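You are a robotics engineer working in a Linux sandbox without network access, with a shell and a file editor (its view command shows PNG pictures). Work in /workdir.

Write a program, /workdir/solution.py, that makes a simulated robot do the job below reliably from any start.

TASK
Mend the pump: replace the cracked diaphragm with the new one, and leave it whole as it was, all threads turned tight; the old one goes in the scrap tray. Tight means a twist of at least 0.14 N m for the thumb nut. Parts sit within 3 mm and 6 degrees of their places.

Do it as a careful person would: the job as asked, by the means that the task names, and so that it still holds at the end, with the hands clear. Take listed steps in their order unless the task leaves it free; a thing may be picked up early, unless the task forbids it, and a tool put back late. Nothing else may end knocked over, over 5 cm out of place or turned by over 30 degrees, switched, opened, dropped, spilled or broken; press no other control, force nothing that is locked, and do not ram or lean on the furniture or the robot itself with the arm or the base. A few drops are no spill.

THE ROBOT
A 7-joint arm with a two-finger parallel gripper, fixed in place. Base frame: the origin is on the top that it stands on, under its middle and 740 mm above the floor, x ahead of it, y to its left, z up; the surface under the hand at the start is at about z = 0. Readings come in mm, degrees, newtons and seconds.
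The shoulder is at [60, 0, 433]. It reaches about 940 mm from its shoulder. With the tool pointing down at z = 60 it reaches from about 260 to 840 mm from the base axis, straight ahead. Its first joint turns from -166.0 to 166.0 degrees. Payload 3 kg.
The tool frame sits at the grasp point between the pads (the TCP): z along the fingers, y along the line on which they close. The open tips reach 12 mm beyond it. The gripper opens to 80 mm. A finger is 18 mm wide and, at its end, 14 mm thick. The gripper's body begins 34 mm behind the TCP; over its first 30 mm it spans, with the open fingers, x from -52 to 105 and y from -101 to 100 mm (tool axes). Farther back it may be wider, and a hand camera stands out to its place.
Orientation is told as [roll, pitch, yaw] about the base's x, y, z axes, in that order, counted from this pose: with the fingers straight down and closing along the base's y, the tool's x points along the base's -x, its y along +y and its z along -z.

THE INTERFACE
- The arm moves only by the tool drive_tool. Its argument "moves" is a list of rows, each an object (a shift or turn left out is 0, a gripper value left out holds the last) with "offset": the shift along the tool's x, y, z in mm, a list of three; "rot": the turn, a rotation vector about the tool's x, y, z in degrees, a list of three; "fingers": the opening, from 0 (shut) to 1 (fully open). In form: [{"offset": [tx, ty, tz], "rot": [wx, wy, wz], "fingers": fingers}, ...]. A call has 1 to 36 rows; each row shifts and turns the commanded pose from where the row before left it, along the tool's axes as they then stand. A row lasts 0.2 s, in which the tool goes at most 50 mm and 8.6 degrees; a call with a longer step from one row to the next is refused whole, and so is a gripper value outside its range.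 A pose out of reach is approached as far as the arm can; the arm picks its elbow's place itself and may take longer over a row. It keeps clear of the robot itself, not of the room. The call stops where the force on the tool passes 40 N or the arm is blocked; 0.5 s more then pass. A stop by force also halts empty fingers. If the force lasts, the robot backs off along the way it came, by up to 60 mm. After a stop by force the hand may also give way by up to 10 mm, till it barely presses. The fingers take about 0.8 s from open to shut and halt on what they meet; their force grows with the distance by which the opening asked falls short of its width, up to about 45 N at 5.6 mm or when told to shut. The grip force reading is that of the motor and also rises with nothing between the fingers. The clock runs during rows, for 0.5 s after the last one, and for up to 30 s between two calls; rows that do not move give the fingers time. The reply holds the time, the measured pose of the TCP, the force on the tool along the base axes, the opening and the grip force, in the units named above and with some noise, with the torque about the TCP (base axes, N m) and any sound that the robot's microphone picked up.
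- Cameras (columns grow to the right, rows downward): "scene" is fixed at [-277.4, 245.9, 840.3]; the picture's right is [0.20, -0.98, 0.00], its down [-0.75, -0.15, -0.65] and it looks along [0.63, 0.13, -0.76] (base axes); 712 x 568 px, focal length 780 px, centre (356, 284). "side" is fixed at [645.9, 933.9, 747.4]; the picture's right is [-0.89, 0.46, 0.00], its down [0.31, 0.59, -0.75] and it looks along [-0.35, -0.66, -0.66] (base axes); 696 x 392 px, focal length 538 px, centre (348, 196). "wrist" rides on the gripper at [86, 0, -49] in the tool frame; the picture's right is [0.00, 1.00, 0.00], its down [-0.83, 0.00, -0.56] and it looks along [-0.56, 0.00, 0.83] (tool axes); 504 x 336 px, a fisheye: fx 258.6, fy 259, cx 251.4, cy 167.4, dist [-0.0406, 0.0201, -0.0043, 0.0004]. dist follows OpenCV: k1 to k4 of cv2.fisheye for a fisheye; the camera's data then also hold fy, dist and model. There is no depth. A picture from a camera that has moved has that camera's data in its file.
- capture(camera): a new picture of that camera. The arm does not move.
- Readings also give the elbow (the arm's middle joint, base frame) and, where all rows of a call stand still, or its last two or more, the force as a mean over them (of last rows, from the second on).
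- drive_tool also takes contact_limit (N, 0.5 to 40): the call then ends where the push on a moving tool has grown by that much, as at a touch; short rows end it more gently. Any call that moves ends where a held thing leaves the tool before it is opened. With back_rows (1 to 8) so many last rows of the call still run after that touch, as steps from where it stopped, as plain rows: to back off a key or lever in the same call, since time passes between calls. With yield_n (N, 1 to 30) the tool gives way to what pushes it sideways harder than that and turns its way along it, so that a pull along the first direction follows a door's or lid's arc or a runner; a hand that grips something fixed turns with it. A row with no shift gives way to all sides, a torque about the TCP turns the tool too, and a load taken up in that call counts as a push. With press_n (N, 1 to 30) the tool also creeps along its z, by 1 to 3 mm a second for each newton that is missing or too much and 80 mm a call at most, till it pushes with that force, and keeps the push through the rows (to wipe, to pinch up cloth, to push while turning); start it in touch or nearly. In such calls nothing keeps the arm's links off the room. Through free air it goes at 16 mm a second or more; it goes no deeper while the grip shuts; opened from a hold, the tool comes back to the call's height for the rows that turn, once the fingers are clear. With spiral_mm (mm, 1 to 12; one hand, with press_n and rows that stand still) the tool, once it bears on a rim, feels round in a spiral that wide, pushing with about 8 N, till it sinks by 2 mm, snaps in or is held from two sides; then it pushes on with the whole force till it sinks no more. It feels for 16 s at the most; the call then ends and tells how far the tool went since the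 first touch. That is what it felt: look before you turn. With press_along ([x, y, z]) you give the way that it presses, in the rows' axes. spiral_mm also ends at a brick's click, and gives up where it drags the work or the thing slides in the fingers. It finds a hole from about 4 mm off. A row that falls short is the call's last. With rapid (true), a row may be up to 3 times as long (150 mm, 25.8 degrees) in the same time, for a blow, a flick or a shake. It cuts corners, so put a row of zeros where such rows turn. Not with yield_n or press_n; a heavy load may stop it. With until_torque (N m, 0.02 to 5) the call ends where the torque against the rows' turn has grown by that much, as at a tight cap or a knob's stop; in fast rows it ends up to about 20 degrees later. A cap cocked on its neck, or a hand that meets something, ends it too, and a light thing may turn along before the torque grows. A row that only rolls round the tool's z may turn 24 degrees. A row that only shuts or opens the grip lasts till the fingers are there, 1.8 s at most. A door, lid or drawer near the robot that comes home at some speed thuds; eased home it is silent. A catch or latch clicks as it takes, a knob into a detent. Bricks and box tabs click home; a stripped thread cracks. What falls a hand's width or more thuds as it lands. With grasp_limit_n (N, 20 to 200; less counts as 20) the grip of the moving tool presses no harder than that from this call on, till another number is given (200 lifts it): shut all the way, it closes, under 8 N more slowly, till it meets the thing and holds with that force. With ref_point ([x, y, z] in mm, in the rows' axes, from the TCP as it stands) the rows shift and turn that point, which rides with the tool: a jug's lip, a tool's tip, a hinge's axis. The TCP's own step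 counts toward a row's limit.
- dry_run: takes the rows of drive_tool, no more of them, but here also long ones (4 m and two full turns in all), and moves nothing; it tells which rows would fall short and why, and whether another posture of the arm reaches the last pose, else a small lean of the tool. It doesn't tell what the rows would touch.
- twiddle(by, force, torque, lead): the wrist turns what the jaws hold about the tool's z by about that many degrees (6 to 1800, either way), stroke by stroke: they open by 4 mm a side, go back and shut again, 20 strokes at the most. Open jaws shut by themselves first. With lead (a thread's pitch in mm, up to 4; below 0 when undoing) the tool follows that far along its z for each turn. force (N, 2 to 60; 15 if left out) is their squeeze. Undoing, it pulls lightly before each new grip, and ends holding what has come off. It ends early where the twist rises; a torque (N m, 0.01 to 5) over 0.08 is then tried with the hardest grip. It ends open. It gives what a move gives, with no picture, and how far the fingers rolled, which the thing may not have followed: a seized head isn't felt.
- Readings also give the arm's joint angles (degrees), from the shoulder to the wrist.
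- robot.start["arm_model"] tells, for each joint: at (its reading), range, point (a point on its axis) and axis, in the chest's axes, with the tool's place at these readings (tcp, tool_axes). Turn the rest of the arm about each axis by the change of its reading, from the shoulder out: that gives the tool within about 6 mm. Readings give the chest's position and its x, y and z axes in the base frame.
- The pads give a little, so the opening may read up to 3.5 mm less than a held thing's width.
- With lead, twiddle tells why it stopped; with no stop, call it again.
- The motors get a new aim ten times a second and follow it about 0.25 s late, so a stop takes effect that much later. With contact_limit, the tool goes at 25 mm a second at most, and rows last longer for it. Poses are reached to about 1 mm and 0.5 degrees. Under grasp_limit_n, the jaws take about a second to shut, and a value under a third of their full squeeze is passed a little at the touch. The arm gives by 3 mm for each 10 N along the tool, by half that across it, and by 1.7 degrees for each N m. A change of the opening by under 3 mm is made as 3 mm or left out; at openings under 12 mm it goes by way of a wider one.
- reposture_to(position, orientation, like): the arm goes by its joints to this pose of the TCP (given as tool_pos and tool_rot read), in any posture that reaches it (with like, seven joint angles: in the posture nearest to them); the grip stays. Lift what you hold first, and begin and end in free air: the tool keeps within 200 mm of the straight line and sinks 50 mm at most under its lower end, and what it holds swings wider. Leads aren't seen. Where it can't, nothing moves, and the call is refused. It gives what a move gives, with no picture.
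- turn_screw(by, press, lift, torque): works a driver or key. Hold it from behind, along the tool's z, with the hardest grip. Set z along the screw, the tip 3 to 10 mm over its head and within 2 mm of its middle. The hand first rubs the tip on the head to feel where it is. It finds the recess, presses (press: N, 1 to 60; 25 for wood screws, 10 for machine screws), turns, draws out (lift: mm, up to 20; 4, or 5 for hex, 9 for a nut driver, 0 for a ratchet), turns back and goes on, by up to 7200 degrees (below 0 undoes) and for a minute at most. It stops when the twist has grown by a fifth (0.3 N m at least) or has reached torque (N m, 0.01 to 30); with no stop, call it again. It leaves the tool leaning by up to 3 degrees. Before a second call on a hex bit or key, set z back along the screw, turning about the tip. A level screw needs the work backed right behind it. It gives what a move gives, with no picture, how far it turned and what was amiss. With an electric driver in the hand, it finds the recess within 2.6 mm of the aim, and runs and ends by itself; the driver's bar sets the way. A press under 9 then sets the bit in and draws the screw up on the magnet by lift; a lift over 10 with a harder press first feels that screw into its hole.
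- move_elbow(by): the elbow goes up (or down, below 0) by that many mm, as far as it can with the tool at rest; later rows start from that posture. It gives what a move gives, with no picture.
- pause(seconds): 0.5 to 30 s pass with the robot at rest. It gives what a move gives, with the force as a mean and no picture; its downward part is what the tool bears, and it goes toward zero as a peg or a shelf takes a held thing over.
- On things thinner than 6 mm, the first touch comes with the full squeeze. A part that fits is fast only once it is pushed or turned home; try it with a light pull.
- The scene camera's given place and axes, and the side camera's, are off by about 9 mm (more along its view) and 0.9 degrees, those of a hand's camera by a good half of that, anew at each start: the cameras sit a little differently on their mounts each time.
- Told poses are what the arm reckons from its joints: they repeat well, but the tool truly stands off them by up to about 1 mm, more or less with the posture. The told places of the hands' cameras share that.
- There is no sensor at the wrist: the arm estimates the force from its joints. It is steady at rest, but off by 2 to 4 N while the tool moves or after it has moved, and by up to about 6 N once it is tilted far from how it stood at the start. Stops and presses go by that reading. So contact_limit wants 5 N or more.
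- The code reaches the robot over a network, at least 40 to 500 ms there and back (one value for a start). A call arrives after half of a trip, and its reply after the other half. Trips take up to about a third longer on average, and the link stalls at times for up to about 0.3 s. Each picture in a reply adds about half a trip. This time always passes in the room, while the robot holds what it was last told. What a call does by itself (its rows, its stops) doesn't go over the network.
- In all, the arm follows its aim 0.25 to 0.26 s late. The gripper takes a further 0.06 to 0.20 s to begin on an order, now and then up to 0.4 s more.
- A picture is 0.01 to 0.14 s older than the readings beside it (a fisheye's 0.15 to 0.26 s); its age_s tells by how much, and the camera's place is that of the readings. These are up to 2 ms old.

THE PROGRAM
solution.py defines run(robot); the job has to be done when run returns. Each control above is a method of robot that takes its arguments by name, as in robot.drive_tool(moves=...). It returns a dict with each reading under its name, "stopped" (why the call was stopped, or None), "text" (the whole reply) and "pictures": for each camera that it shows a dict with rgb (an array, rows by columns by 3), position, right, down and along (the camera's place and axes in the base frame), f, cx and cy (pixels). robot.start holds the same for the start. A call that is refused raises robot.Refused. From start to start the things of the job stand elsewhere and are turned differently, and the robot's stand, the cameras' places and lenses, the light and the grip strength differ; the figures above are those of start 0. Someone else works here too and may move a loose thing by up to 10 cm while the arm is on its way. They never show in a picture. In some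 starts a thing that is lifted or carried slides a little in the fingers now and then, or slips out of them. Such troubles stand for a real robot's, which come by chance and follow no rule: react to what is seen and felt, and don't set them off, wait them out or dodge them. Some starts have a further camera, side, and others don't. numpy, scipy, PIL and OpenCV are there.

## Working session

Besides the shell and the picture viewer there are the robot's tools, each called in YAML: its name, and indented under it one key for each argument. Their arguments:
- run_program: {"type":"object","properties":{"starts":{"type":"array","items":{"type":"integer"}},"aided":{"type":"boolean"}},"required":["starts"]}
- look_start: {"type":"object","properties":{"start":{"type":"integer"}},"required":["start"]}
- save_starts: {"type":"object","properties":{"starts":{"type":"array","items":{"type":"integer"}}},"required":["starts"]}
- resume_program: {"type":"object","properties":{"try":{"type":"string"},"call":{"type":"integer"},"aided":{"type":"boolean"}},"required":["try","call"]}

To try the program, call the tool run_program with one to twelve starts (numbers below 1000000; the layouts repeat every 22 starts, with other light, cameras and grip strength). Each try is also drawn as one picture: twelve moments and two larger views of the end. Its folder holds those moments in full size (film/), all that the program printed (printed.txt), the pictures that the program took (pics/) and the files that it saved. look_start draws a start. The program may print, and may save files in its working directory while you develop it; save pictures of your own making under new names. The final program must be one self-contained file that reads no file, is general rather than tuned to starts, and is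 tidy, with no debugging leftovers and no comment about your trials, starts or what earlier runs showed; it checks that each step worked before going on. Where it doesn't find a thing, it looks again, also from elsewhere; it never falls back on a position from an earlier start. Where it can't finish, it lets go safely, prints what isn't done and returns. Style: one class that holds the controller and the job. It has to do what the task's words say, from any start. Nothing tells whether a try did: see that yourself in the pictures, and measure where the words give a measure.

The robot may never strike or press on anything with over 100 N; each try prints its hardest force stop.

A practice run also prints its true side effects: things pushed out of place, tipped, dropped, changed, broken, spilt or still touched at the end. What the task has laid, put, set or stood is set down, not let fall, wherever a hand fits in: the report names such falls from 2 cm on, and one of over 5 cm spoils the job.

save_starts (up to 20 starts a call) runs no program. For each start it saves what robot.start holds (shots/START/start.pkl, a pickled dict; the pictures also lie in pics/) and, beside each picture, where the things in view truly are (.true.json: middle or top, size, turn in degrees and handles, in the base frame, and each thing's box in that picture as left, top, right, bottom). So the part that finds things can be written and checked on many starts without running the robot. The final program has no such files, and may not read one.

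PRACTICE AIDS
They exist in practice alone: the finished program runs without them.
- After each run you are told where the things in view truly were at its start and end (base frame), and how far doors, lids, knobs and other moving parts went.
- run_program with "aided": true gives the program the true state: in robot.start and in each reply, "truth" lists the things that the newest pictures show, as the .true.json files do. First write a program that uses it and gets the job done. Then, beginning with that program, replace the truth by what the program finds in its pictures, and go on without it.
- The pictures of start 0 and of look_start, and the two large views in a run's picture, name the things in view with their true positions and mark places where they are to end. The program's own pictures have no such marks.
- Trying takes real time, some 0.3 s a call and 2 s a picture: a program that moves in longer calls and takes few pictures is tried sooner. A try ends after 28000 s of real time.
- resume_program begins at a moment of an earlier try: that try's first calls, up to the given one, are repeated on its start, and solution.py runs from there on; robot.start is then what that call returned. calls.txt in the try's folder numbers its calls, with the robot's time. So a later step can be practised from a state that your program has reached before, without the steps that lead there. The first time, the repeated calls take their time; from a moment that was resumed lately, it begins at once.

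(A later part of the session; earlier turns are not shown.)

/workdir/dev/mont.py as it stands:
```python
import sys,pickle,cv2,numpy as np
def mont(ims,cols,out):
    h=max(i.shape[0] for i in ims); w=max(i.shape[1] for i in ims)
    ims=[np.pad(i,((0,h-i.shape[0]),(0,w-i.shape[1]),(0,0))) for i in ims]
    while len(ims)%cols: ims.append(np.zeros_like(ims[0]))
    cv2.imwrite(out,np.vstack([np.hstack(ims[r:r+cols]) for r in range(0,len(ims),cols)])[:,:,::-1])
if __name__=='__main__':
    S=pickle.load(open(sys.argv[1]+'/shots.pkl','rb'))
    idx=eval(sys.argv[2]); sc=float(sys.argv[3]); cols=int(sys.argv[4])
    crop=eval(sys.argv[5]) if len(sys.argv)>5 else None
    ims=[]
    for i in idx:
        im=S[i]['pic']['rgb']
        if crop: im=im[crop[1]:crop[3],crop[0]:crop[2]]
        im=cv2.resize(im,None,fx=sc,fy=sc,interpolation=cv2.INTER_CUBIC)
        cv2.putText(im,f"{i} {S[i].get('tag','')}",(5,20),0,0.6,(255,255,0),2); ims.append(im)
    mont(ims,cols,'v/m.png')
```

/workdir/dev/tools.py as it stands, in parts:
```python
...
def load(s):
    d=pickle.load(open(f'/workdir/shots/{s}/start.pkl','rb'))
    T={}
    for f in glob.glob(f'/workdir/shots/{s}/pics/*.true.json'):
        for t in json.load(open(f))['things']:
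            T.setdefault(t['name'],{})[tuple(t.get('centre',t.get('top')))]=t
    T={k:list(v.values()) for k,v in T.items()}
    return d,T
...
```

run_program:
  starts: [5,2,16,4,13,11]
  aided: true

```text
start 5: the program ran to its end; ended at 312 s after 162 calls; force stops 0; side effects: none; picture: runs/008_start5/film.png
truly, at the start (base frame, mm): new diaphragm middle [264.0, 51.0, 6.0], turned 179.0 degrees; valve plate middle [500.0, 25.0, 100.0], turned 0.0 degrees; seal ring middle [500.0, 15.0, 107.0], turned 0.0 degrees; pump head middle [500.0, 25.0, 121.0], turned 0.0 degrees; thumb nut middle [500.0, 55.0, 131.0], turned 0.0 degrees; thumb nut middle [465.0, -5.0, 131.0], turned 0.0 degrees; thumb nut middle [535.0, -5.0, 131.0], turned 0.0 degrees; cracked diaphragm middle [500.0, 25.0, 86.0], turned 0.0 degrees; scrap top [800.0, 65.0, 4.0], turned 3.0 degrees; leaflet middle [458.0, 295.0, 133.0], turned -9.0 degrees
truly, at the end (base frame, mm): new diaphragm middle [264.0, 51.0, 6.0], turned 179.0 degrees; valve plate middle [370.0, -95.0, 8.0], turned 0.0 degrees; seal ring middle [370.0, -104.0, 15.0], turned 0.0 degrees; pump head middle [500.0, -150.0, 12.0], turned 0.0 degrees; thumb nut middle [631.0, -105.0, 13.0], turned -148.0 degrees; thumb nut middle [670.0, -45.0, 13.0], turned -140.0 degrees; thumb nut middle [590.0, -160.0, 13.0], turned -152.0 degrees; cracked diaphragm middle [785.0, 74.0, 10.0], turned 0.0 degrees; scrap top [800.0, 65.0, 4.0], turned 3.0 degrees; leaflet middle [458.0, 295.0, 133.0], turned -9.0 degrees; scrap tray middle [800.0, 65.0, 14.0], turned 3.0 degrees
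1, 0.0, 2.2] T [0.09, 0.12, 0.03] w 55.4 g 39.3 q7 -5.1 None
lift t 232.8 [500.3, 14.0, 133.9] [0.1, 0.0, 30.2] F [-0.7, 0.2, -2.7] T [0.0, 0.06, -0.12] w 55.4 g 39.1 q7 -6.3 None
lift t 234.4 [500.2, 14.8, 153.2] [0.1, 0.0, 30.3] F [0.4, 0.1, -1.6] T [-0.21, 0.09, 0.05] w 55.4 g 38.4 q7 -9.1 None
[([501.0, 25.0, 149.0], 0.0, 0)] [([500.0, 15.0, 107.0], 0.0, 0)]
down t 240.8 [499.8, -160.0, 15.6] [0.2, -0.1, 30.3] F [0.9, -0.7, 0.4] T [0.16, 0.05, -0.02] w 55.4 g 38.4 q7 -24.0 stopped in row 6: the force on the tool changed by as much as was asked; the commanded pose now lies on the row's line, as far along as the tool got
[([500.0, -150.0, 12.0], 0.0, 0)] [([500.0, 15.0, 107.0], 0.0, 0)]
at valve plate t 253.3 [500.8, 15.4, 104.6] [-0.1, 0.4, 30.1] F [0.6, -1.1, -1.6] T [0.14, 0.17, 0.05] w 70.4 g 0.1 q7 -2.4 None
grip t 255.1 [500.8, 15.3, 104.6] [-0.1, 0.5, 29.7] F [0.7, -1.0, -1.6] T [0.21, 0.13, 0.02] w 55.8 g 39.1 q7 -2.2 None
lift t 257.0 [501.2, 15.8, 115.0] [-0.2, 0.5, 29.7] F [-0.3, -0.5, -1.9] T [0.05, 0.11, 0.08] w 55.8 g 39.1 q7 -3.3 None
lift t 259.6 [500.9, 15.7, 150.9] [-0.1, 0.5, 29.7] F [0.1, -0.7, -1.7] T [0.18, 0.07, 0.1] w 55.8 g 39.1 q7 -8.2 None
[([500.0, 25.0, 146.0], 0.0, 0)] [([500.0, 15.0, 153.0], 0.0, 0)]
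down t 266.2 [370.6, -104.5, 12.8] [-0.1, 0.3, 29.8] F [-0.4, 0.1, -1.3] T [0.04, 0.12, 0.06] w 55.8 g 38.5 q7 -18.7 stopped in row 7: the force on the tool changed by as much as was asked; the commanded pose now lies on the row's line, as far along as the tool got
[([370.0, -95.0, 8.0], 0.0, 0)] [([370.0, -104.0, 15.0], 0.0, 0)]
at cracked diaphragm t 280.0 [500.0, 14.8, 93.8] [-0.1, -0.1, 30.1] F [-0.2, -1.7, 0.3] T [0.13, 0.02, 0.01] w 69.7 g 0.1 q7 -7.4 None
grip t 281.8 [499.9, 14.9, 93.8] [-0.1, -0.1, 30.2] F [-0.1, -1.7, 0.3] T [0.13, 0.03, 0.02] w 55.8 g 38.8 q7 -7.5 None
lift t 283.7 [499.9, 15.1, 103.5] [-0.1, -0.1, 30.1] F [0.1, -1.0, -1.8] T [0.07, 0.15, -0.03] w 55.8 g 39.2 q7 -8.1 None
lift t 286.9 [499.3, 15.0, 152.2] [-0.1, -0.1, 30.2] F [0.7, -0.9, -1.9] T [0.1, 0.11, -0.11] w 55.8 g 38.2 q7 -13.3 None
[([500.0, 25.0, 144.0], 0.0, 0)] [([370.0, -104.0, 15.0], 0.0, 0)]
down t 294.1 [785.2, 64.5, 17.8] [0.0, -0.1, 30.2] F [-0.5, -0.6, -0.3] T [0.18, 0.08, 0.01] w 55.8 g 39.3 q7 -16.5 stopped in row 7: the force on the tool changed by as much as was asked; the commanded pose now lies on the row's line, as far along as the tool got
[([785.0, 74.0, 10.0], 0.0, 0)] [([370.0, -104.0, 15.0], 0.0, 0)]
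452.2937960624695

start 2: the program ran to its end; ended at 294 s after 160 calls; force stops 0; side effects: none; picture: runs/008_start2/film.png
truly, at the start (base frame, mm): new diaphragm middle [699.0, 495.0, 6.0], turned 20.0 degrees; valve plate middle [477.0, 301.0, 100.0], turned -135.0 degrees; seal ring middle [470.0, 307.0, 107.0], turned -135.0 degrees; pump head middle [477.0, 301.0, 121.0], turned -135.0 degrees; thumb nut middle [499.0, 279.0, 131.0], turned -135.0 degrees; thumb nut middle [481.0, 346.0, 131.0], turned -135.0 degrees; thumb nut middle [432.0, 297.0, 131.0], turned -135.0 degrees; cracked diaphragm middle [477.0, 301.0, 86.0], turned -135.0 degrees; scrap top [293.0, 60.0, 4.0], turned -132.0 degrees; leaflet middle [625.0, 107.0, 133.0], turned -133.0 degrees; scrap tray middle [293.0, 60.0, 14.0], turned -132.0 degrees
truly, at the end (base frame, mm): new diaphragm middle [699.0, 495.0, 6.0], turned 20.0 degrees; valve plate middle [485.0, 476.0, 8.0], turned -135.0 degrees; seal ring middle [479.0, 483.0, 15.0], turned -135.0 degrees; pump head middle [354.0, 425.0, 12.0], turned -135.0 degrees; thumb nut middle [294.0, 300.0, 13.0], turned 114.0 degrees; thumb nut middle [309.0, 229.0, 13.0], turned 88.0 degrees; thumb nut middle [284.0, 367.0, 13.0], turned 103.0 degrees; cracked diaphragm middle [312.0, 67.0, 10.0], turned -136.0 degrees; scrap top [293.0, 60.0, 4.0], turned -132.0 degrees; leaflet middle [625.0, 107.0, 133.0], turned -133.0 degrees; scrap tray middle [293.0, 60.0, 14.0], turned -132.0 degrees
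.5 None
lift t 221.2 [470.5, 306.0, 135.0] [0.0, 0.0, 74.7] F [0.1, -1.1, 0.9] T [-0.12, 0.1, 0.1] w 55.3 g 39.5 q7 -18.3 None
lift t 222.7 [470.5, 306.2, 153.1] [0.1, 0.0, 74.7] F [-0.2, -1.0, -0.8] T [0.01, 0.11, -0.09] w 55.3 g 39.4 q7 -19.9 None
[([478.0, 300.0, 150.0], -135.0, 0)] [([471.0, 307.0, 107.0], -135.0, 0)]
down t 228.4 [346.9, 430.7, 15.3] [-0.1, 0.0, 75.0] F [-1.5, -0.9, 1.4] T [0.09, 0.04, -0.14] w 55.3 g 40.0 q7 10.2 stopped in row 7: the force on the tool changed by as much as was asked; the commanded pose now lies on the row's line, as far along as the tool got
[([354.0, 425.0, 12.0], -135.0, 0)] [([471.0, 307.0, 107.0], -135.0, 0)]
at valve plate t 239.8 [470.9, 306.9, 105.3] [0.1, 0.0, 75.0] F [0.2, -0.6, 1.4] T [0.02, 0.05, -0.06] w 70.4 g 0.0 q7 -17.0 None
grip t 241.6 [470.8, 306.9, 105.4] [0.1, -0.1, 75.0] F [0.2, -0.4, 1.7] T [0.01, 0.1, -0.04] w 55.6 g 40.0 q7 -16.9 None
lift t 243.2 [470.4, 306.7, 114.8] [0.1, 0.0, 75.0] F [-1.3, -0.4, -0.5] T [0.01, -0.11, -0.19] w 55.6 g 40.2 q7 -17.6 None
lift t 245.8 [470.4, 306.4, 151.2] [0.1, 0.0, 75.0] F [-0.1, -1.7, -0.8] T [0.1, 0.04, -0.23] w 55.6 g 40.3 q7 -20.4 None
[([477.0, 299.0, 146.0], -135.0, 0)] [([471.0, 306.0, 152.0], -135.0, 0)]
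down t 251.6 [478.2, 483.1, 13.3] [0.1, 0.0, 75.0] F [-1.1, -1.5, 0.4] T [0.16, -0.07, -0.08] w 55.6 g 40.1 q7 -6.8 stopped in row 8: the force on the tool changed by as much as was asked; the commanded pose now lies on the row's line, as far along as the tool got
[([485.0, 476.0, 8.0], -135.0, 0)] [([479.0, 483.0, 15.0], -135.0, 0)]
at cracked diaphragm t 263.6 [470.0, 307.4, 94.1] [0.0, 0.0, 75.0] F [-0.5, -1.2, 0.1] T [-0.01, 0.18, -0.15] w 69.7 g 0.0 q7 -15.6 None
grip t 265.2 [469.9, 307.2, 93.9] [0.0, 0.0, 75.0] F [-0.8, -1.3, 0.4] T [0.0, 0.14, -0.17] w 55.6 g 40.1 q7 -15.6 None
lift t 266.9 [469.7, 307.4, 104.1] [0.0, 0.0, 75.0] F [-1.1, -0.2, -0.9] T [0.06, -0.1, -0.14] w 55.6 g 39.8 q7 -16.3 None
lift t 270.0 [469.3, 307.2, 152.4] [0.0, 0.0, 75.0] F [-1.3, -0.7, -0.2] T [-0.01, 0.12, -0.17] w 55.6 g 40.2 q7 -20.0 None
[([476.0, 300.0, 144.0], -135.0, 0)] [([479.0, 483.0, 15.0], -135.0, 0)]
down t 277.7 [305.5, 74.1, 17.7] [-0.1, 0.2, 74.6] F [-1.0, -0.4, 1.2] T [0.03, 0.19, -0.11] w 55.4 g 39.8 q7 -130.0 stopped in row 7: the force on the tool changed by as much as was asked; the commanded pose now lies on the row's line, as far along as the tool got
[([312.0, 67.0, 10.0], -136.0, 0)] [([479.0, 483.0, 15.0], -135.0, 0)]
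441.136666059494

start 16: the program ran to its end; ended at 293 s after 161 calls; force stops 1, the hardest at 43 N; side effects: none; picture: runs/008_start16/film.png
truly, at the start (base frame, mm): new diaphragm middle [295.0, -125.0, 6.0], turned 108.0 degrees; valve plate middle [450.0, -75.0, 100.0], turned 0.0 degrees; pump head middle [450.0, -75.0, 121.0], turned 0.0 degrees; thumb nut middle [450.0, -45.0, 131.0], turned 0.0 degrees; thumb nut middle [415.0, -105.0, 131.0], turned 0.0 degrees; thumb nut middle [485.0, -105.0, 131.0], turned 0.0 degrees; cracked diaphragm middle [450.0, -75.0, 86.0], turned 0.0 degrees; scrap top [750.0, -35.0, 4.0], turned 3.0 degrees
truly, at the end (base frame, mm): new diaphragm middle [295.0, -125.0, 6.0], turned 108.0 degrees; valve plate middle [580.0, -201.0, 25.0], turned -2.0 degrees; seal ring middle [579.0, -213.0, 26.0], turned -1.0 degrees; pump head middle [451.0, -249.0, 12.0], turned 0.0 degrees; thumb nut middle [359.0, -260.0, 13.0], turned -176.0 degrees; thumb nut middle [632.0, -192.0, 13.0], turned -114.0 degrees; thumb nut middle [573.0, -171.0, 13.0], turned -47.0 degrees; cracked diaphragm middle [735.0, -25.0, 10.0], turned 0.0 degrees; scrap top [750.0, -35.0, 4.0], turned 3.0 degrees; leaflet middle [458.0, 230.0, 133.0], turned -2.0 degrees; scrap tray middle [750.0, -35.0, 14.0], turned 3.0 degrees
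] F [0.5, 0.0, 0.0] T [0.03, 0.01, -0.03] w 55.1 g 42.6 q7 -19.0 None
lift t 221.3 [450.3, -85.3, 133.9] [0.2, -0.1, 30.0] F [-1.1, -0.7, -1.0] T [-0.01, -0.14, 0.02] w 55.1 g 43.2 q7 -20.7 None
lift t 222.8 [450.1, -85.1, 152.4] [0.2, 0.0, 30.0] F [-1.2, -0.6, -1.3] T [0.06, -0.1, -0.14] w 55.1 g 43.4 q7 -24.4 None
[([451.0, -75.0, 149.0], 0.0, 0)] [([450.0, -85.0, 107.0], 0.0, 0)]
down t 229.4 [450.4, -259.5, 14.6] [0.1, -0.1, 30.0] F [-0.4, -0.8, 0.8] T [0.03, 0.04, 0.07] w 55.1 g 42.6 q7 -39.4 stopped in row 7: the force on the tool changed by as much as was asked; the commanded pose now lies on the row's line, as far along as the tool got
[([451.0, -249.0, 12.0], 0.0, 0)] []
at valve plate t 241.6 [449.8, -86.1, 104.7] [-0.1, 0.1, 30.1] F [-0.2, -1.7, 0.1] T [0.07, -0.05, -0.01] w 70.3 g 0.0 q7 -14.7 None
grip t 243.1 [449.7, -86.0, 104.8] [-0.1, 0.1, 30.1] F [-0.3, -1.8, 0.2] T [0.05, -0.02, 0.01] w 55.5 g 42.6 q7 -14.7 None
lift t 244.8 [449.2, -85.9, 115.2] [-0.1, 0.1, 30.1] F [-0.9, -1.4, -1.1] T [0.09, -0.17, -0.15] w 55.5 g 43.3 q7 -16.0 None
lift t 247.4 [449.4, -85.5, 151.5] [-0.1, 0.1, 30.1] F [-1.2, -0.8, -1.9] T [0.05, -0.17, -0.25] w 55.5 g 42.8 q7 -22.9 None
[([450.0, -75.0, 146.0], 0.0, 0)] [([451.0, -85.0, 153.0], 0.0, 0)]
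down t 252.4 [579.6, -206.8, 38.3] [0.4, 0.3, 30.0] F [0.3, -0.2, 0.5] T [-0.07, -0.04, 0.06] w 55.9 g 42.8 q7 -31.0 stopped in row 2: the force on the tool changed by as much as was asked; the commanded pose now lies on the row's line, as far along as the tool got
[([580.0, -201.0, 25.0], -2.0, 29)] [([579.0, -213.0, 26.0], -1.0, 29)]
at cracked diaphragm t 264.1 [449.8, -85.0, 93.4] [-0.2, 0.0, 30.3] F [-0.1, -1.7, -0.2] T [0.19, 0.12, -0.06] w 69.6 g 0.0 q7 -11.5 None
grip t 265.9 [449.8, -84.9, 93.6] [-0.1, 0.0, 30.3] F [-0.1, -1.7, 0.1] T [0.17, 0.11, -0.08] w 55.5 g 42.4 q7 -11.6 None
lift t 267.6 [449.5, -85.1, 103.6] [-0.2, 0.0, 30.3] F [0.5, -0.4, 0.4] T [0.09, 0.28, -0.05] w 55.5 g 42.4 q7 -13.0 None
lift t 270.8 [448.8, -84.8, 151.2] [-0.2, 0.0, 30.3] F [-0.4, -0.9, -0.4] T [0.03, -0.01, -0.02] w 55.5 g 42.3 q7 -21.9 None
[([450.0, -75.0, 144.0], 0.0, 0)] [([579.0, -213.0, 26.0], -1.0, 29)]
down t 277.3 [734.8, -34.8, 17.9] [-0.1, -0.1, 30.3] F [-0.2, -0.9, -0.1] T [0.18, 0.09, -0.11] w 55.5 g 42.3 q7 -16.2 stopped in row 7: the force on the tool changed by as much as was asked; the commanded pose now lies on the row's line, as far along as the tool got
[([735.0, -25.0, 10.0], 0.0, 0)] []
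420.3960475921631

start 4: the program ran to its end; ended at 334 s after 161 calls; force stops 0; side effects: none; picture: runs/008_start4/film.png
truly, at the start (base frame, mm): new diaphragm middle [271.0, 24.0, 6.0], turned 52.0 degrees; valve plate middle [301.0, 265.0, 100.0], turned 45.0 degrees; pump head middle [301.0, 265.0, 121.0], turned 45.0 degrees; thumb nut middle [279.0, 286.0, 131.0], turned 45.0 degrees; thumb nut middle [297.0, 220.0, 131.0], turned 45.0 degrees; thumb nut middle [346.0, 269.0, 131.0], turned 45.0 degrees; cracked diaphragm middle [301.0, 265.0, 86.0], turned 45.0 degrees; scrap top [484.0, 506.0, 4.0], turned 48.0 degrees; leaflet middle [175.0, 505.0, 133.0], turned 55.0 degrees
truly, at the end (base frame, mm): new diaphragm middle [271.0, 24.0, 6.0], turned 52.0 degrees; valve plate middle [477.0, 272.0, 8.0], turned 45.0 degrees; seal ring middle [484.0, 265.0, 15.0], turned 45.0 degrees; pump head middle [425.0, 142.0, 12.0], turned 45.0 degrees; thumb nut middle [548.0, 329.0, 13.0], turned -106.0 degrees; thumb nut middle [591.0, 373.0, 13.0], turned -101.0 degrees; thumb nut middle [608.0, 312.0, 13.0], turned -107.0 degrees; cracked diaphragm middle [466.0, 502.0, 10.0], turned 45.0 degrees; scrap top [484.0, 506.0, 4.0], turned 48.0 degrees; leaflet middle [175.0, 505.0, 133.0], turned 55.0 degrees; scrap tray middle [484.0, 506.0, 14.0], turned 48.0 degrees
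24.7] [0.1, -0.2, 75.2] F [-0.6, 0.8, 0.7] T [0.13, -0.12, -0.09] w 55.2 g 41.9 q7 0.5 None
lift t 240.9 [307.9, 257.4, 134.5] [0.1, -0.2, 75.2] F [-0.6, 1.2, -2.1] T [-0.18, -0.04, -0.17] w 55.2 g 41.5 q7 -2.2 None
lift t 242.7 [307.6, 257.1, 153.8] [0.1, -0.1, 75.2] F [0.4, -0.5, -2.3] T [0.08, -0.13, -0.04] w 55.2 g 42.2 q7 -8.5 None
[([301.0, 265.0, 150.0], 45.0, 0)] [([308.0, 258.0, 107.0], 45.0, 0)]
down t 251.6 [432.3, 134.4, 15.7] [0.1, -0.2, 75.2] F [0.2, -0.4, 1.3] T [0.1, -0.03, 0.0] w 55.2 g 41.8 q7 -19.9 stopped in row 6: the force on the tool changed by as much as was asked; the commanded pose now lies on the row's line, as far along as the tool got
[([425.0, 142.0, 12.0], 45.0, 0)] []
at valve plate t 265.9 [307.3, 257.7, 105.3] [0.3, 0.2, 75.0] F [0.1, 0.9, 0.0] T [0.0, -0.18, -0.14] w 70.2 g 0.1 q7 8.4 None
grip t 268.1 [307.3, 257.6, 105.5] [0.3, 0.2, 75.0] F [0.3, 0.7, 0.9] T [-0.05, -0.18, -0.14] w 55.6 g 42.4 q7 8.3 None
lift t 270.3 [307.2, 258.0, 115.4] [0.3, 0.2, 74.9] F [-0.4, 0.4, -2.0] T [-0.05, -0.06, -0.24] w 55.6 g 42.2 q7 5.9 None
lift t 273.1 [307.1, 257.4, 151.0] [0.3, 0.2, 75.0] F [-0.4, 0.3, -2.6] T [-0.12, -0.03, -0.06] w 55.6 g 42.1 q7 -5.4 None
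[([300.0, 265.0, 146.0], 45.0, 0)] [([307.0, 258.0, 152.0], 45.0, 0)]
down t 282.1 [484.1, 264.9, 13.5] [0.1, 0.2, 75.0] F [-0.9, -0.7, 0.0] T [0.04, -0.09, 0.0] w 55.6 g 42.2 q7 -12.1 stopped in row 7: the force on the tool changed by as much as was asked; the commanded pose now lies on the row's line, as far along as the tool got
[([477.0, 272.0, 8.0], 45.0, 0)] [([484.0, 265.0, 15.0], 45.0, 0)]
at cracked diaphragm t 297.4 [306.6, 258.4, 94.3] [-0.2, -0.2, 75.3] F [0.6, 0.3, 0.5] T [-0.02, 0.02, -0.19] w 69.6 g 0.0 q7 15.6 None
grip t 299.6 [306.9, 258.0, 94.3] [-0.1, -0.1, 74.9] F [-0.2, 0.0, -0.6] T [-0.05, 0.04, -0.26] w 55.5 g 42.0 q7 15.7 None
lift t 301.8 [306.8, 257.8, 103.7] [-0.2, -0.2, 74.9] F [1.5, -0.3, -1.5] T [-0.15, 0.24, -0.32] w 55.5 g 41.6 q7 13.4 None
lift t 305.2 [306.5, 257.9, 151.4] [-0.2, -0.2, 75.0] F [-0.1, 0.6, -2.1] T [0.02, -0.01, -0.16] w 55.5 g 42.3 q7 -2.6 None
[([299.0, 265.0, 143.0], 45.0, 0)] [([484.0, 265.0, 15.0], 45.0, 0)]
down t 313.5 [473.1, 494.9, 18.3] [-0.2, -0.2, 75.0] F [-0.1, -0.4, -0.6] T [0.12, -0.16, -0.06] w 55.5 g 42.6 q7 -1.9 stopped in row 7: the force on the tool changed by as much as was asked; the commanded pose now lies on the row's line, as far along as the tool got
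[([466.0, 502.0, 10.0], 45.0, 0)] []
464.226229429245

start 13: the program ran to its end; ended at 331 s after 162 calls; force stops 0; side effects: none; picture: runs/008_start13/film.png
truly, at the start (base frame, mm): new diaphragm middle [269.0, 242.0, 6.0], turned -87.0 degrees; valve plate middle [336.0, 371.0, 100.0], turned 45.0 degrees; seal ring middle [343.0, 364.0, 107.0], turned 45.0 degrees; pump head middle [336.0, 371.0, 121.0], turned 45.0 degrees; thumb nut middle [315.0, 393.0, 131.0], turned 45.0 degrees; thumb nut middle [333.0, 326.0, 131.0], turned 45.0 degrees; thumb nut middle [382.0, 375.0, 131.0], turned 45.0 degrees; cracked diaphragm middle [336.0, 371.0, 86.0], turned 45.0 degrees; scrap top [520.0, 612.0, 4.0], turned 48.0 degrees
truly, at the end (base frame, mm): new diaphragm middle [269.0, 242.0, 6.0], turned -87.0 degrees; valve plate middle [513.0, 378.0, 8.0], turned 45.0 degrees; seal ring middle [521.0, 371.0, 15.0], turned 45.0 degrees; pump head middle [513.0, 377.0, 29.0], turned 45.0 degrees; thumb nut middle [403.0, 177.0, 13.0], turned -114.0 degrees; thumb nut middle [361.0, 134.0, 13.0], turned -112.0 degrees; thumb nut middle [584.0, 435.0, 13.0], turned -96.0 degrees; cracked diaphragm middle [502.0, 609.0, 10.0], turned 42.0 degrees; scrap top [520.0, 612.0, 4.0], turned 48.0 degrees; scrap tray middle [520.0, 612.0, 14.0], turned 48.0 degrees; leaflet middle [203.0, 684.0, 133.0], turned 42.0 degrees
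7] F [-0.8, -0.7, 0.9] T [-0.04, 0.01, -0.04] w 55.1 g 44.1 q7 -3.3 None
lift t 242.0 [343.9, 364.6, 153.4] [0.3, -0.1, 74.6] F [-1.3, -1.1, 0.8] T [0.08, -0.09, -0.02] w 35.4 g 0.1 q7 -5.5 stopped in row 5: the held thing left the tool; the commanded pose is now the measured one
[([335.0, 371.0, 121.0], 45.0, 0)] [([343.0, 365.0, 107.0], 45.0, 0)]
down t 249.3 [467.2, 241.8, 13.0] [-0.1, 0.3, 75.2] F [-1.3, 0.6, 1.3] T [-0.19, -0.01, 0.06] w 0.0 g 31.5 q7 -20.1 stopped in row 7: the force on the tool changed by as much as was asked; the commanded pose now lies on the row's line, as far along as the tool got
[([335.0, 371.0, 121.0], 45.0, 0)] [([343.0, 365.0, 107.0], 45.0, 0)]
at valve plate t 264.2 [343.4, 363.5, 106.1] [0.2, -0.4, 74.8] F [-0.3, -1.2, 2.3] T [0.1, 0.0, 0.11] w 69.9 g 0.0 q7 -0.1 None
grip t 266.4 [343.5, 363.4, 106.2] [0.2, -0.4, 74.8] F [-0.3, -1.3, 2.6] T [0.12, 0.0, 0.1] w 56.3 g 45.5 q7 -0.3 None
lift t 268.5 [343.1, 363.5, 116.4] [0.2, -0.4, 74.8] F [-1.1, 0.9, 1.1] T [-0.15, -0.04, -0.07] w 56.3 g 45.1 q7 -1.2 None
lift t 271.2 [343.4, 362.6, 152.3] [0.2, -0.4, 74.8] F [-0.3, -0.1, 0.1] T [-0.16, 0.05, -0.02] w 56.3 g 44.9 q7 -5.2 None
[([336.0, 371.0, 146.0], 45.0, 0)] [([344.0, 364.0, 153.0], 45.0, 0)]
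down t 279.9 [520.5, 369.7, 14.3] [0.2, -0.4, 74.8] F [-1.0, -0.3, 1.6] T [-0.13, -0.03, 0.08] w 56.3 g 44.7 q7 -17.9 stopped in row 7: the force on the tool changed by as much as was asked; the commanded pose now lies on the row's line, as far along as the tool got
[([513.0, 378.0, 8.0], 45.0, 0)] [([521.0, 371.0, 15.0], 45.0, 0)]
at cracked diaphragm t 294.6 [343.1, 365.1, 93.4] [-0.1, 0.0, 75.1] F [-0.5, 1.0, 2.4] T [-0.13, 0.06, 0.13] w 70.2 g 0.1 q7 1.3 None
grip t 296.8 [343.1, 364.8, 93.4] [-0.1, 0.0, 75.1] F [-0.6, 0.9, 2.5] T [-0.11, 0.04, 0.13] w 55.4 g 44.9 q7 1.3 None
lift t 298.9 [342.7, 364.7, 103.4] [-0.1, 0.0, 75.1] F [-1.1, 0.1, 0.5] T [-0.14, -0.08, -0.05] w 55.4 g 44.5 q7 0.5 None
lift t 302.3 [342.7, 364.6, 151.0] [-0.1, 0.0, 75.1] F [0.1, -1.1, 0.2] T [-0.04, 0.14, -0.14] w 55.4 g 45.1 q7 -4.6 None
[([335.0, 372.0, 143.0], 45.0, 0)] [([521.0, 371.0, 15.0], 45.0, 0)]
down t 310.0 [509.9, 602.1, 20.5] [0.0, 0.0, 75.1] F [-2.6, -0.6, 2.2] T [0.0, -0.14, 0.11] w 55.4 g 45.1 q7 -13.1 stopped in row 6: the force on the tool changed by as much as was asked; the commanded pose now lies on the row's line, as far along as the tool got
[([502.0, 609.0, 10.0], 42.0, 0)] [([521.0, 371.0, 15.0], 45.0, 0)]
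466.56611227989197

start 11: the program crashed; ended at 0 s after 0 calls; force stops 0; side effects: none; picture: runs/008_start11/film.png
truly, at the start (base frame, mm): new diaphragm middle [506.0, 488.0, 6.0], turned 116.0 degrees; valve plate middle [477.0, 301.0, 100.0], turned -135.0 degrees; seal ring middle [470.0, 307.0, 107.0], turned -135.0 degrees; pump head middle [477.0, 301.0, 121.0], turned -135.0 degrees; thumb nut middle [499.0, 279.0, 131.0], turned -135.0 degrees; thumb nut middle [481.0, 346.0, 131.0], turned -135.0 degrees; thumb nut middle [432.0, 297.0, 131.0], turned -135.0 degrees; cracked diaphragm middle [477.0, 301.0, 86.0], turned -135.0 degrees; scrap top [293.0, 60.0, 4.0], turned -132.0 degrees
truly, at the end (base frame, mm): new diaphragm middle [506.0, 488.0, 6.0], turned 116.0 degrees; valve plate middle [477.0, 301.0, 100.0], turned -135.0 degrees; seal ring middle [470.0, 307.0, 107.0], turned -135.0 degrees; pump head middle [477.0, 301.0, 121.0], turned -135.0 degrees; thumb nut middle [499.0, 279.0, 131.0], turned -135.0 degrees; thumb nut middle [481.0, 346.0, 131.0], turned -135.0 degrees; thumb nut middle [432.0, 297.0, 131.0], turned -135.0 degrees; cracked diaphragm middle [477.0, 301.0, 86.0], turned -135.0 degrees; scrap top [293.0, 60.0, 4.0], turned -132.0 degrees
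Traceback (most recent call last):
  File "solution.py", line 124, in run
    a=Aid(robot); a.setup(); print(a.c0,a.psi,a.park); t=time.time()
                  ~~~~~~~^^
  File "solution.py", line 71, in setup
    s.park.append(next(p for p in cand if all(np.linalg.norm(p-q)>r+rq for q,rq in zip(s.park,rad))))
                  ~~~~^^^^^^^^^^^^^^^^^^^^^^^^^^^^^^^^^^^^^^^^^^^^^^^^^^^^^^^^^^^^^^^^^^^^^^^^^^^^^^
StopIteration
```

```bash
cd /workdir; head -18 runs/008_start16/printed.txt | cut -c1-330; grep -h pull runs/008_start{5,2,4,13}/printed.txt | cut -c1-100 | head -8; python3 - <<'EOF'
import pickle
S=pickle.load(open('runs/008_start5/shots.pkl','rb')); print([(i,s['tag']) for i,s in enumerate(S)])
EOF
python3 dev/mont.py runs/008_start5 "[17,18,21,27,28,31,37,38,41,47,48,49]" 1.7 4 "(120,70,390,336)"
```

```text
[450. -85.   0.] 0.0 [array([ 450., -260.,    0.]), array([ 580., -205.,    0.]), array([ 360., -260.,    0.]), array([ 670., -205.,    0.]), array([ 700., -260.,    0.])]
pull t 67.6 [449.7, -45.2, 156.3] [-0.2, 0.1, -165.7] F [-0.1, -1.0, -1.3] T [0.05, 0.15, -0.02] w 24.1 g 43.1 q7 -161.4 None
nutdown t 78.2 [360.6, -259.8, 31.0] [0.0, -0.3, 3.9] F [0.0, -0.4, 0.4] T [0.04, -0.13, -0.01] w 24.1 g 43.3 q7 -7.2 stopped in row 6: the force on the tool changed by as much as was asked; the commanded pose now lies on the row's line, as far along as the tool got
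[([359.0, -260.0, 13.0], -176.0, 0), ([415.0, -105.0, 131.0], 0.0, 0), ([485.0, -105.0, 131.0], 0.0, 0)]
pull t 133.6 [415.5, -105.2, 156.5] [0.2, -0.2, -175.5] F [-0.3, 0.5, -0.9] T [0.0, 0.03, 0.06] w 23.7 g 43.0 q7 -160.6 None
nutdown t 142.8 [669.9, -205.3, 19.8] [-0.1, -0.1, 26.4] F [-0.4, -1.2, 0.7] T [0.08, -0.12, 0.06] w 0.0 g 32.9 q7 -29.4 None
[([359.0, -260.0, 13.0], -176.0, 0), ([632.0, -192.0, 13.0], -114.0, 0), ([485.0, -105.0, 131.0], 0.0, 0)]
pull t 198.5 [484.2, -105.0, 155.7] [0.3, 0.2, -172.8] F [-0.1, -0.5, -1.5] T [-0.1, 0.0, -0.06] w 23.7 g 42.9 q7 -160.7 None
nutdown t 207.5 [700.1, -260.3, 19.9] [0.2, 0.1, 22.8] F [-0.4, -0.9, 1.0] T [0.21, 0.05, -0.06] w 0.0 g 33.6 q7 -34.1 None
[([359.0, -260.0, 13.0], -176.0, 0), ([632.0, -192.0, 13.0], -114.0, 0), ([573.0, -171.0, 13.0], -47.0, 0)]
at pump head t 217.7 [449.9, -85.1, 123.3] [0.1, -0.1, 29.9] F [0.3, 0.0, 0.0] T [0.04, -0.07, -0.04] w 69.9 g 0.1 q7 -18.9 None
grip t 219.6 [449.8, -85.0, 123.5] [0.2, 0.0, 29.9] F [0.5, 0.0, 0.0] T [0.03, 0.01, -0.03] w 55.1 g 42.6 q7 -19.0 None
lift t 221.3 [450.3, -85.3, 133.9] [0.2, -0.1, 30.0] F [-1.1, -0.7, -1.0] T [-0.01, -0.14, 0.02] w 55.1 g 43.2 q7 -20.7 None
lift t 222.8 [450.1, -85.1, 152.4] [0.2, 0.0, 30.0] F [-1.2, -0.6, -1.3] T [0.06, -0.1, -0.14] w 55.1 g 43.4 q7 -24.4 None
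[([451.0, -75.0, 149.0], 0.0, 0)] [([450.0, -85.0, 107.0], 0.0, 0)]
down t 229.4 [450.4, -259.5, 14.6] [0.1, -0.1, 30.0] F [-0.4, -0.8, 0.8] T [0.03, 0.04, 0.07] w 55.1 g 42.6 q7 -39.4 stopped in row 7: the force on the tool changed by as much as was asked; the commanded pose now lies on the row's line, as far along as the tool got
[([451.0, -249.0, 12.0], 0.0, 0)] []
at valve plate t 241.6 [449.8, -86.1, 104.7] [-0.1, 0.1, 30.1] F [-0.2, -1.7, 0.1] T [0.07, -0.05, -0.01] w 70.3 g 0.0 q7 -14.7 None
pull t 71.1 [499.6, 54.9, 156.2] [-0.3, 0.0, -151.7] F [-0.2, 0.4, -2.3] T [-0.05, -0.1, 0.0] w 24.1
pull t 139.5 [466.1, -4.3, 157.9] [-0.1, -0.1, -159.8] F [-0.9, -0.1, -3.3] T [0.02, 0.05, 0.04] w 2
pull t 206.9 [535.4, -5.2, 156.4] [0.2, 0.0, -159.7] F [0.5, 0.3, -1.9] T [-0.02, 0.13, 0.0] w 24.1 
pull t 68.1 [498.6, 279.4, 156.5] [0.2, 0.1, -126.6] F [-0.5, -0.4, -0.3] T [-0.18, 0.07, -0.09] w 2
pull t 133.3 [481.6, 345.8, 156.8] [0.1, 0.0, -119.3] F [-2.0, -0.4, -1.3] T [-0.1, -0.02, -0.36] w 
pull t 199.3 [432.3, 295.6, 155.3] [0.0, -0.1, -120.7] F [-1.8, -2.0, -0.1] T [0.25, 0.01, -0.25] w 
pull t 71.8 [279.5, 286.3, 156.6] [-0.1, -0.1, -106.6] F [-1.2, 0.6, -2.4] T [-0.02, -0.18, -0.18] w
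pull t 143.2 [296.8, 220.3, 156.9] [0.2, -0.2, -116.2] F [0.1, 1.8, -2.5] T [-0.11, 0.02, -0.09] w 2
[(0, 'over'), (1, 'cal'), (2, 'cal'), (3, 'cal'), (4, 'nut'), (5, 'nutheld'), (6, 'nutlow'), (7, 'nutparked'), (8, 'nut'), (9, 'nutheld'), (10, 'nutlow'), (11, 'nutparked'), (12, 'nut'), (13, 'nutheld'), (14, 'nutlow'), (15, 'nutparked'), (16, 'pump head'), (17, 'pump head'), (18, 'pump head'), (19, 'pump head at'), (20, 'pump head gripped'), (21, 'pump head held'), (22, 'pump head high'), (23, 'pump head low'), (24, 'pump head parked'), (25, 'pump head parked'), (26, 'valve plate'), (27, 'valve plate'), (28, 'valve plate'), (29, 'valve plate at'), (30, 'valve plate gripped'), (31, 'valve plate held'), (32, 'valve plate high'), (33, 'valve plate low'), (34, 'valve plate parked'), (35, 'valve plate parked'), (36, 'cracked diaphragm'), (37, 'cracked diaphragm'), (38, 'cracked diaphragm'), (39, 'cracked diaphragm at'), (40, 'cracked diaphragm gripped'), (41, 'cracked diaphragm held'), (42, 'cracked diaphragm high'), (43, 'cracked diaphragm low'), (44, 'cracked diaphragm parked'), (45, 'cracked diaphragm parked'), (46, 'bare'), (47, 'bare'), (48, 'bare'), (49, 'bare'), (50, 'bare'), (51, 'bare'), (52, 'end')]
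```

View /workdir/v/m.png

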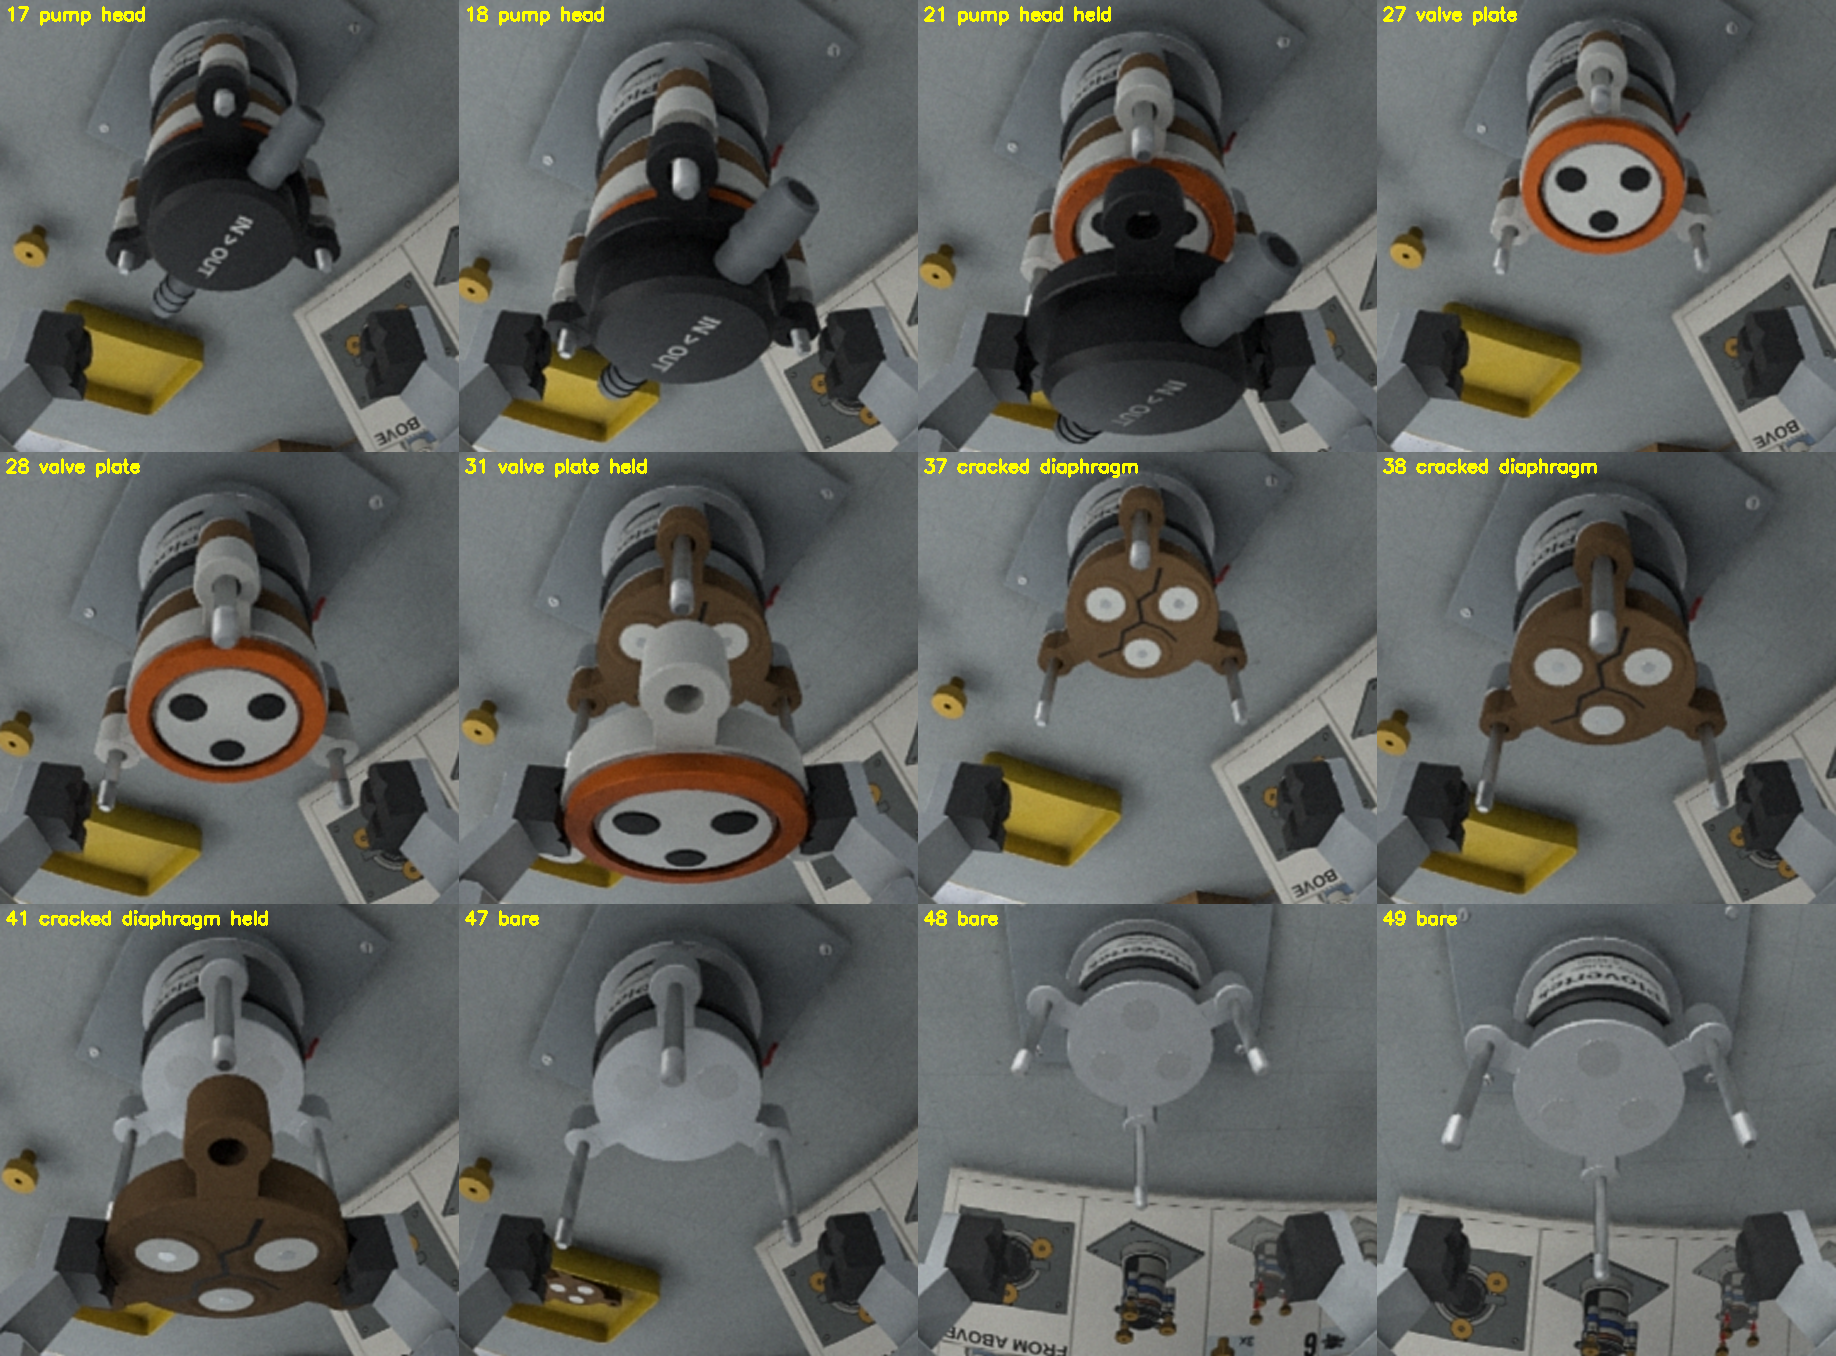

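```bash
cd /workdir; sed -n '30,58p' runs/008_start16/calls.txt | tr '\n' ';'; python3 dev/mont.py runs/008_start16 "[5,9,11,13,15,33]" 1.3 3
```

```text
30 81.8 s drive_tool;31 85.5 s drive_tool;32 85.6 s capture;33 86.9 s drive_tool;34 94.0 s drive_tool;35 101.2 s drive_tool;36 108.2 s drive_tool;37 115.1 s drive_tool;38 122.1 s drive_tool;39 129.0 s drive_tool;40 133.6 s drive_tool;41 135.0 s drive_tool;42 135.0 s capture;43 139.2 s drive_tool;44 140.5 s drive_tool;45 140.6 s capture;46 142.8 s drive_tool;47 143.9 s drive_tool;48 144.7 s drive_tool;49 144.8 s capture;50 146.0 s drive_tool;51 150.3 s drive_tool;52 150.4 s capture;53 151.6 s drive_tool;54 158.6 s drive_tool;55 165.6 s drive_tool;56 172.6 s drive_tool;57 179.6 s drive_tool;58 186.6 s drive_tool;
```

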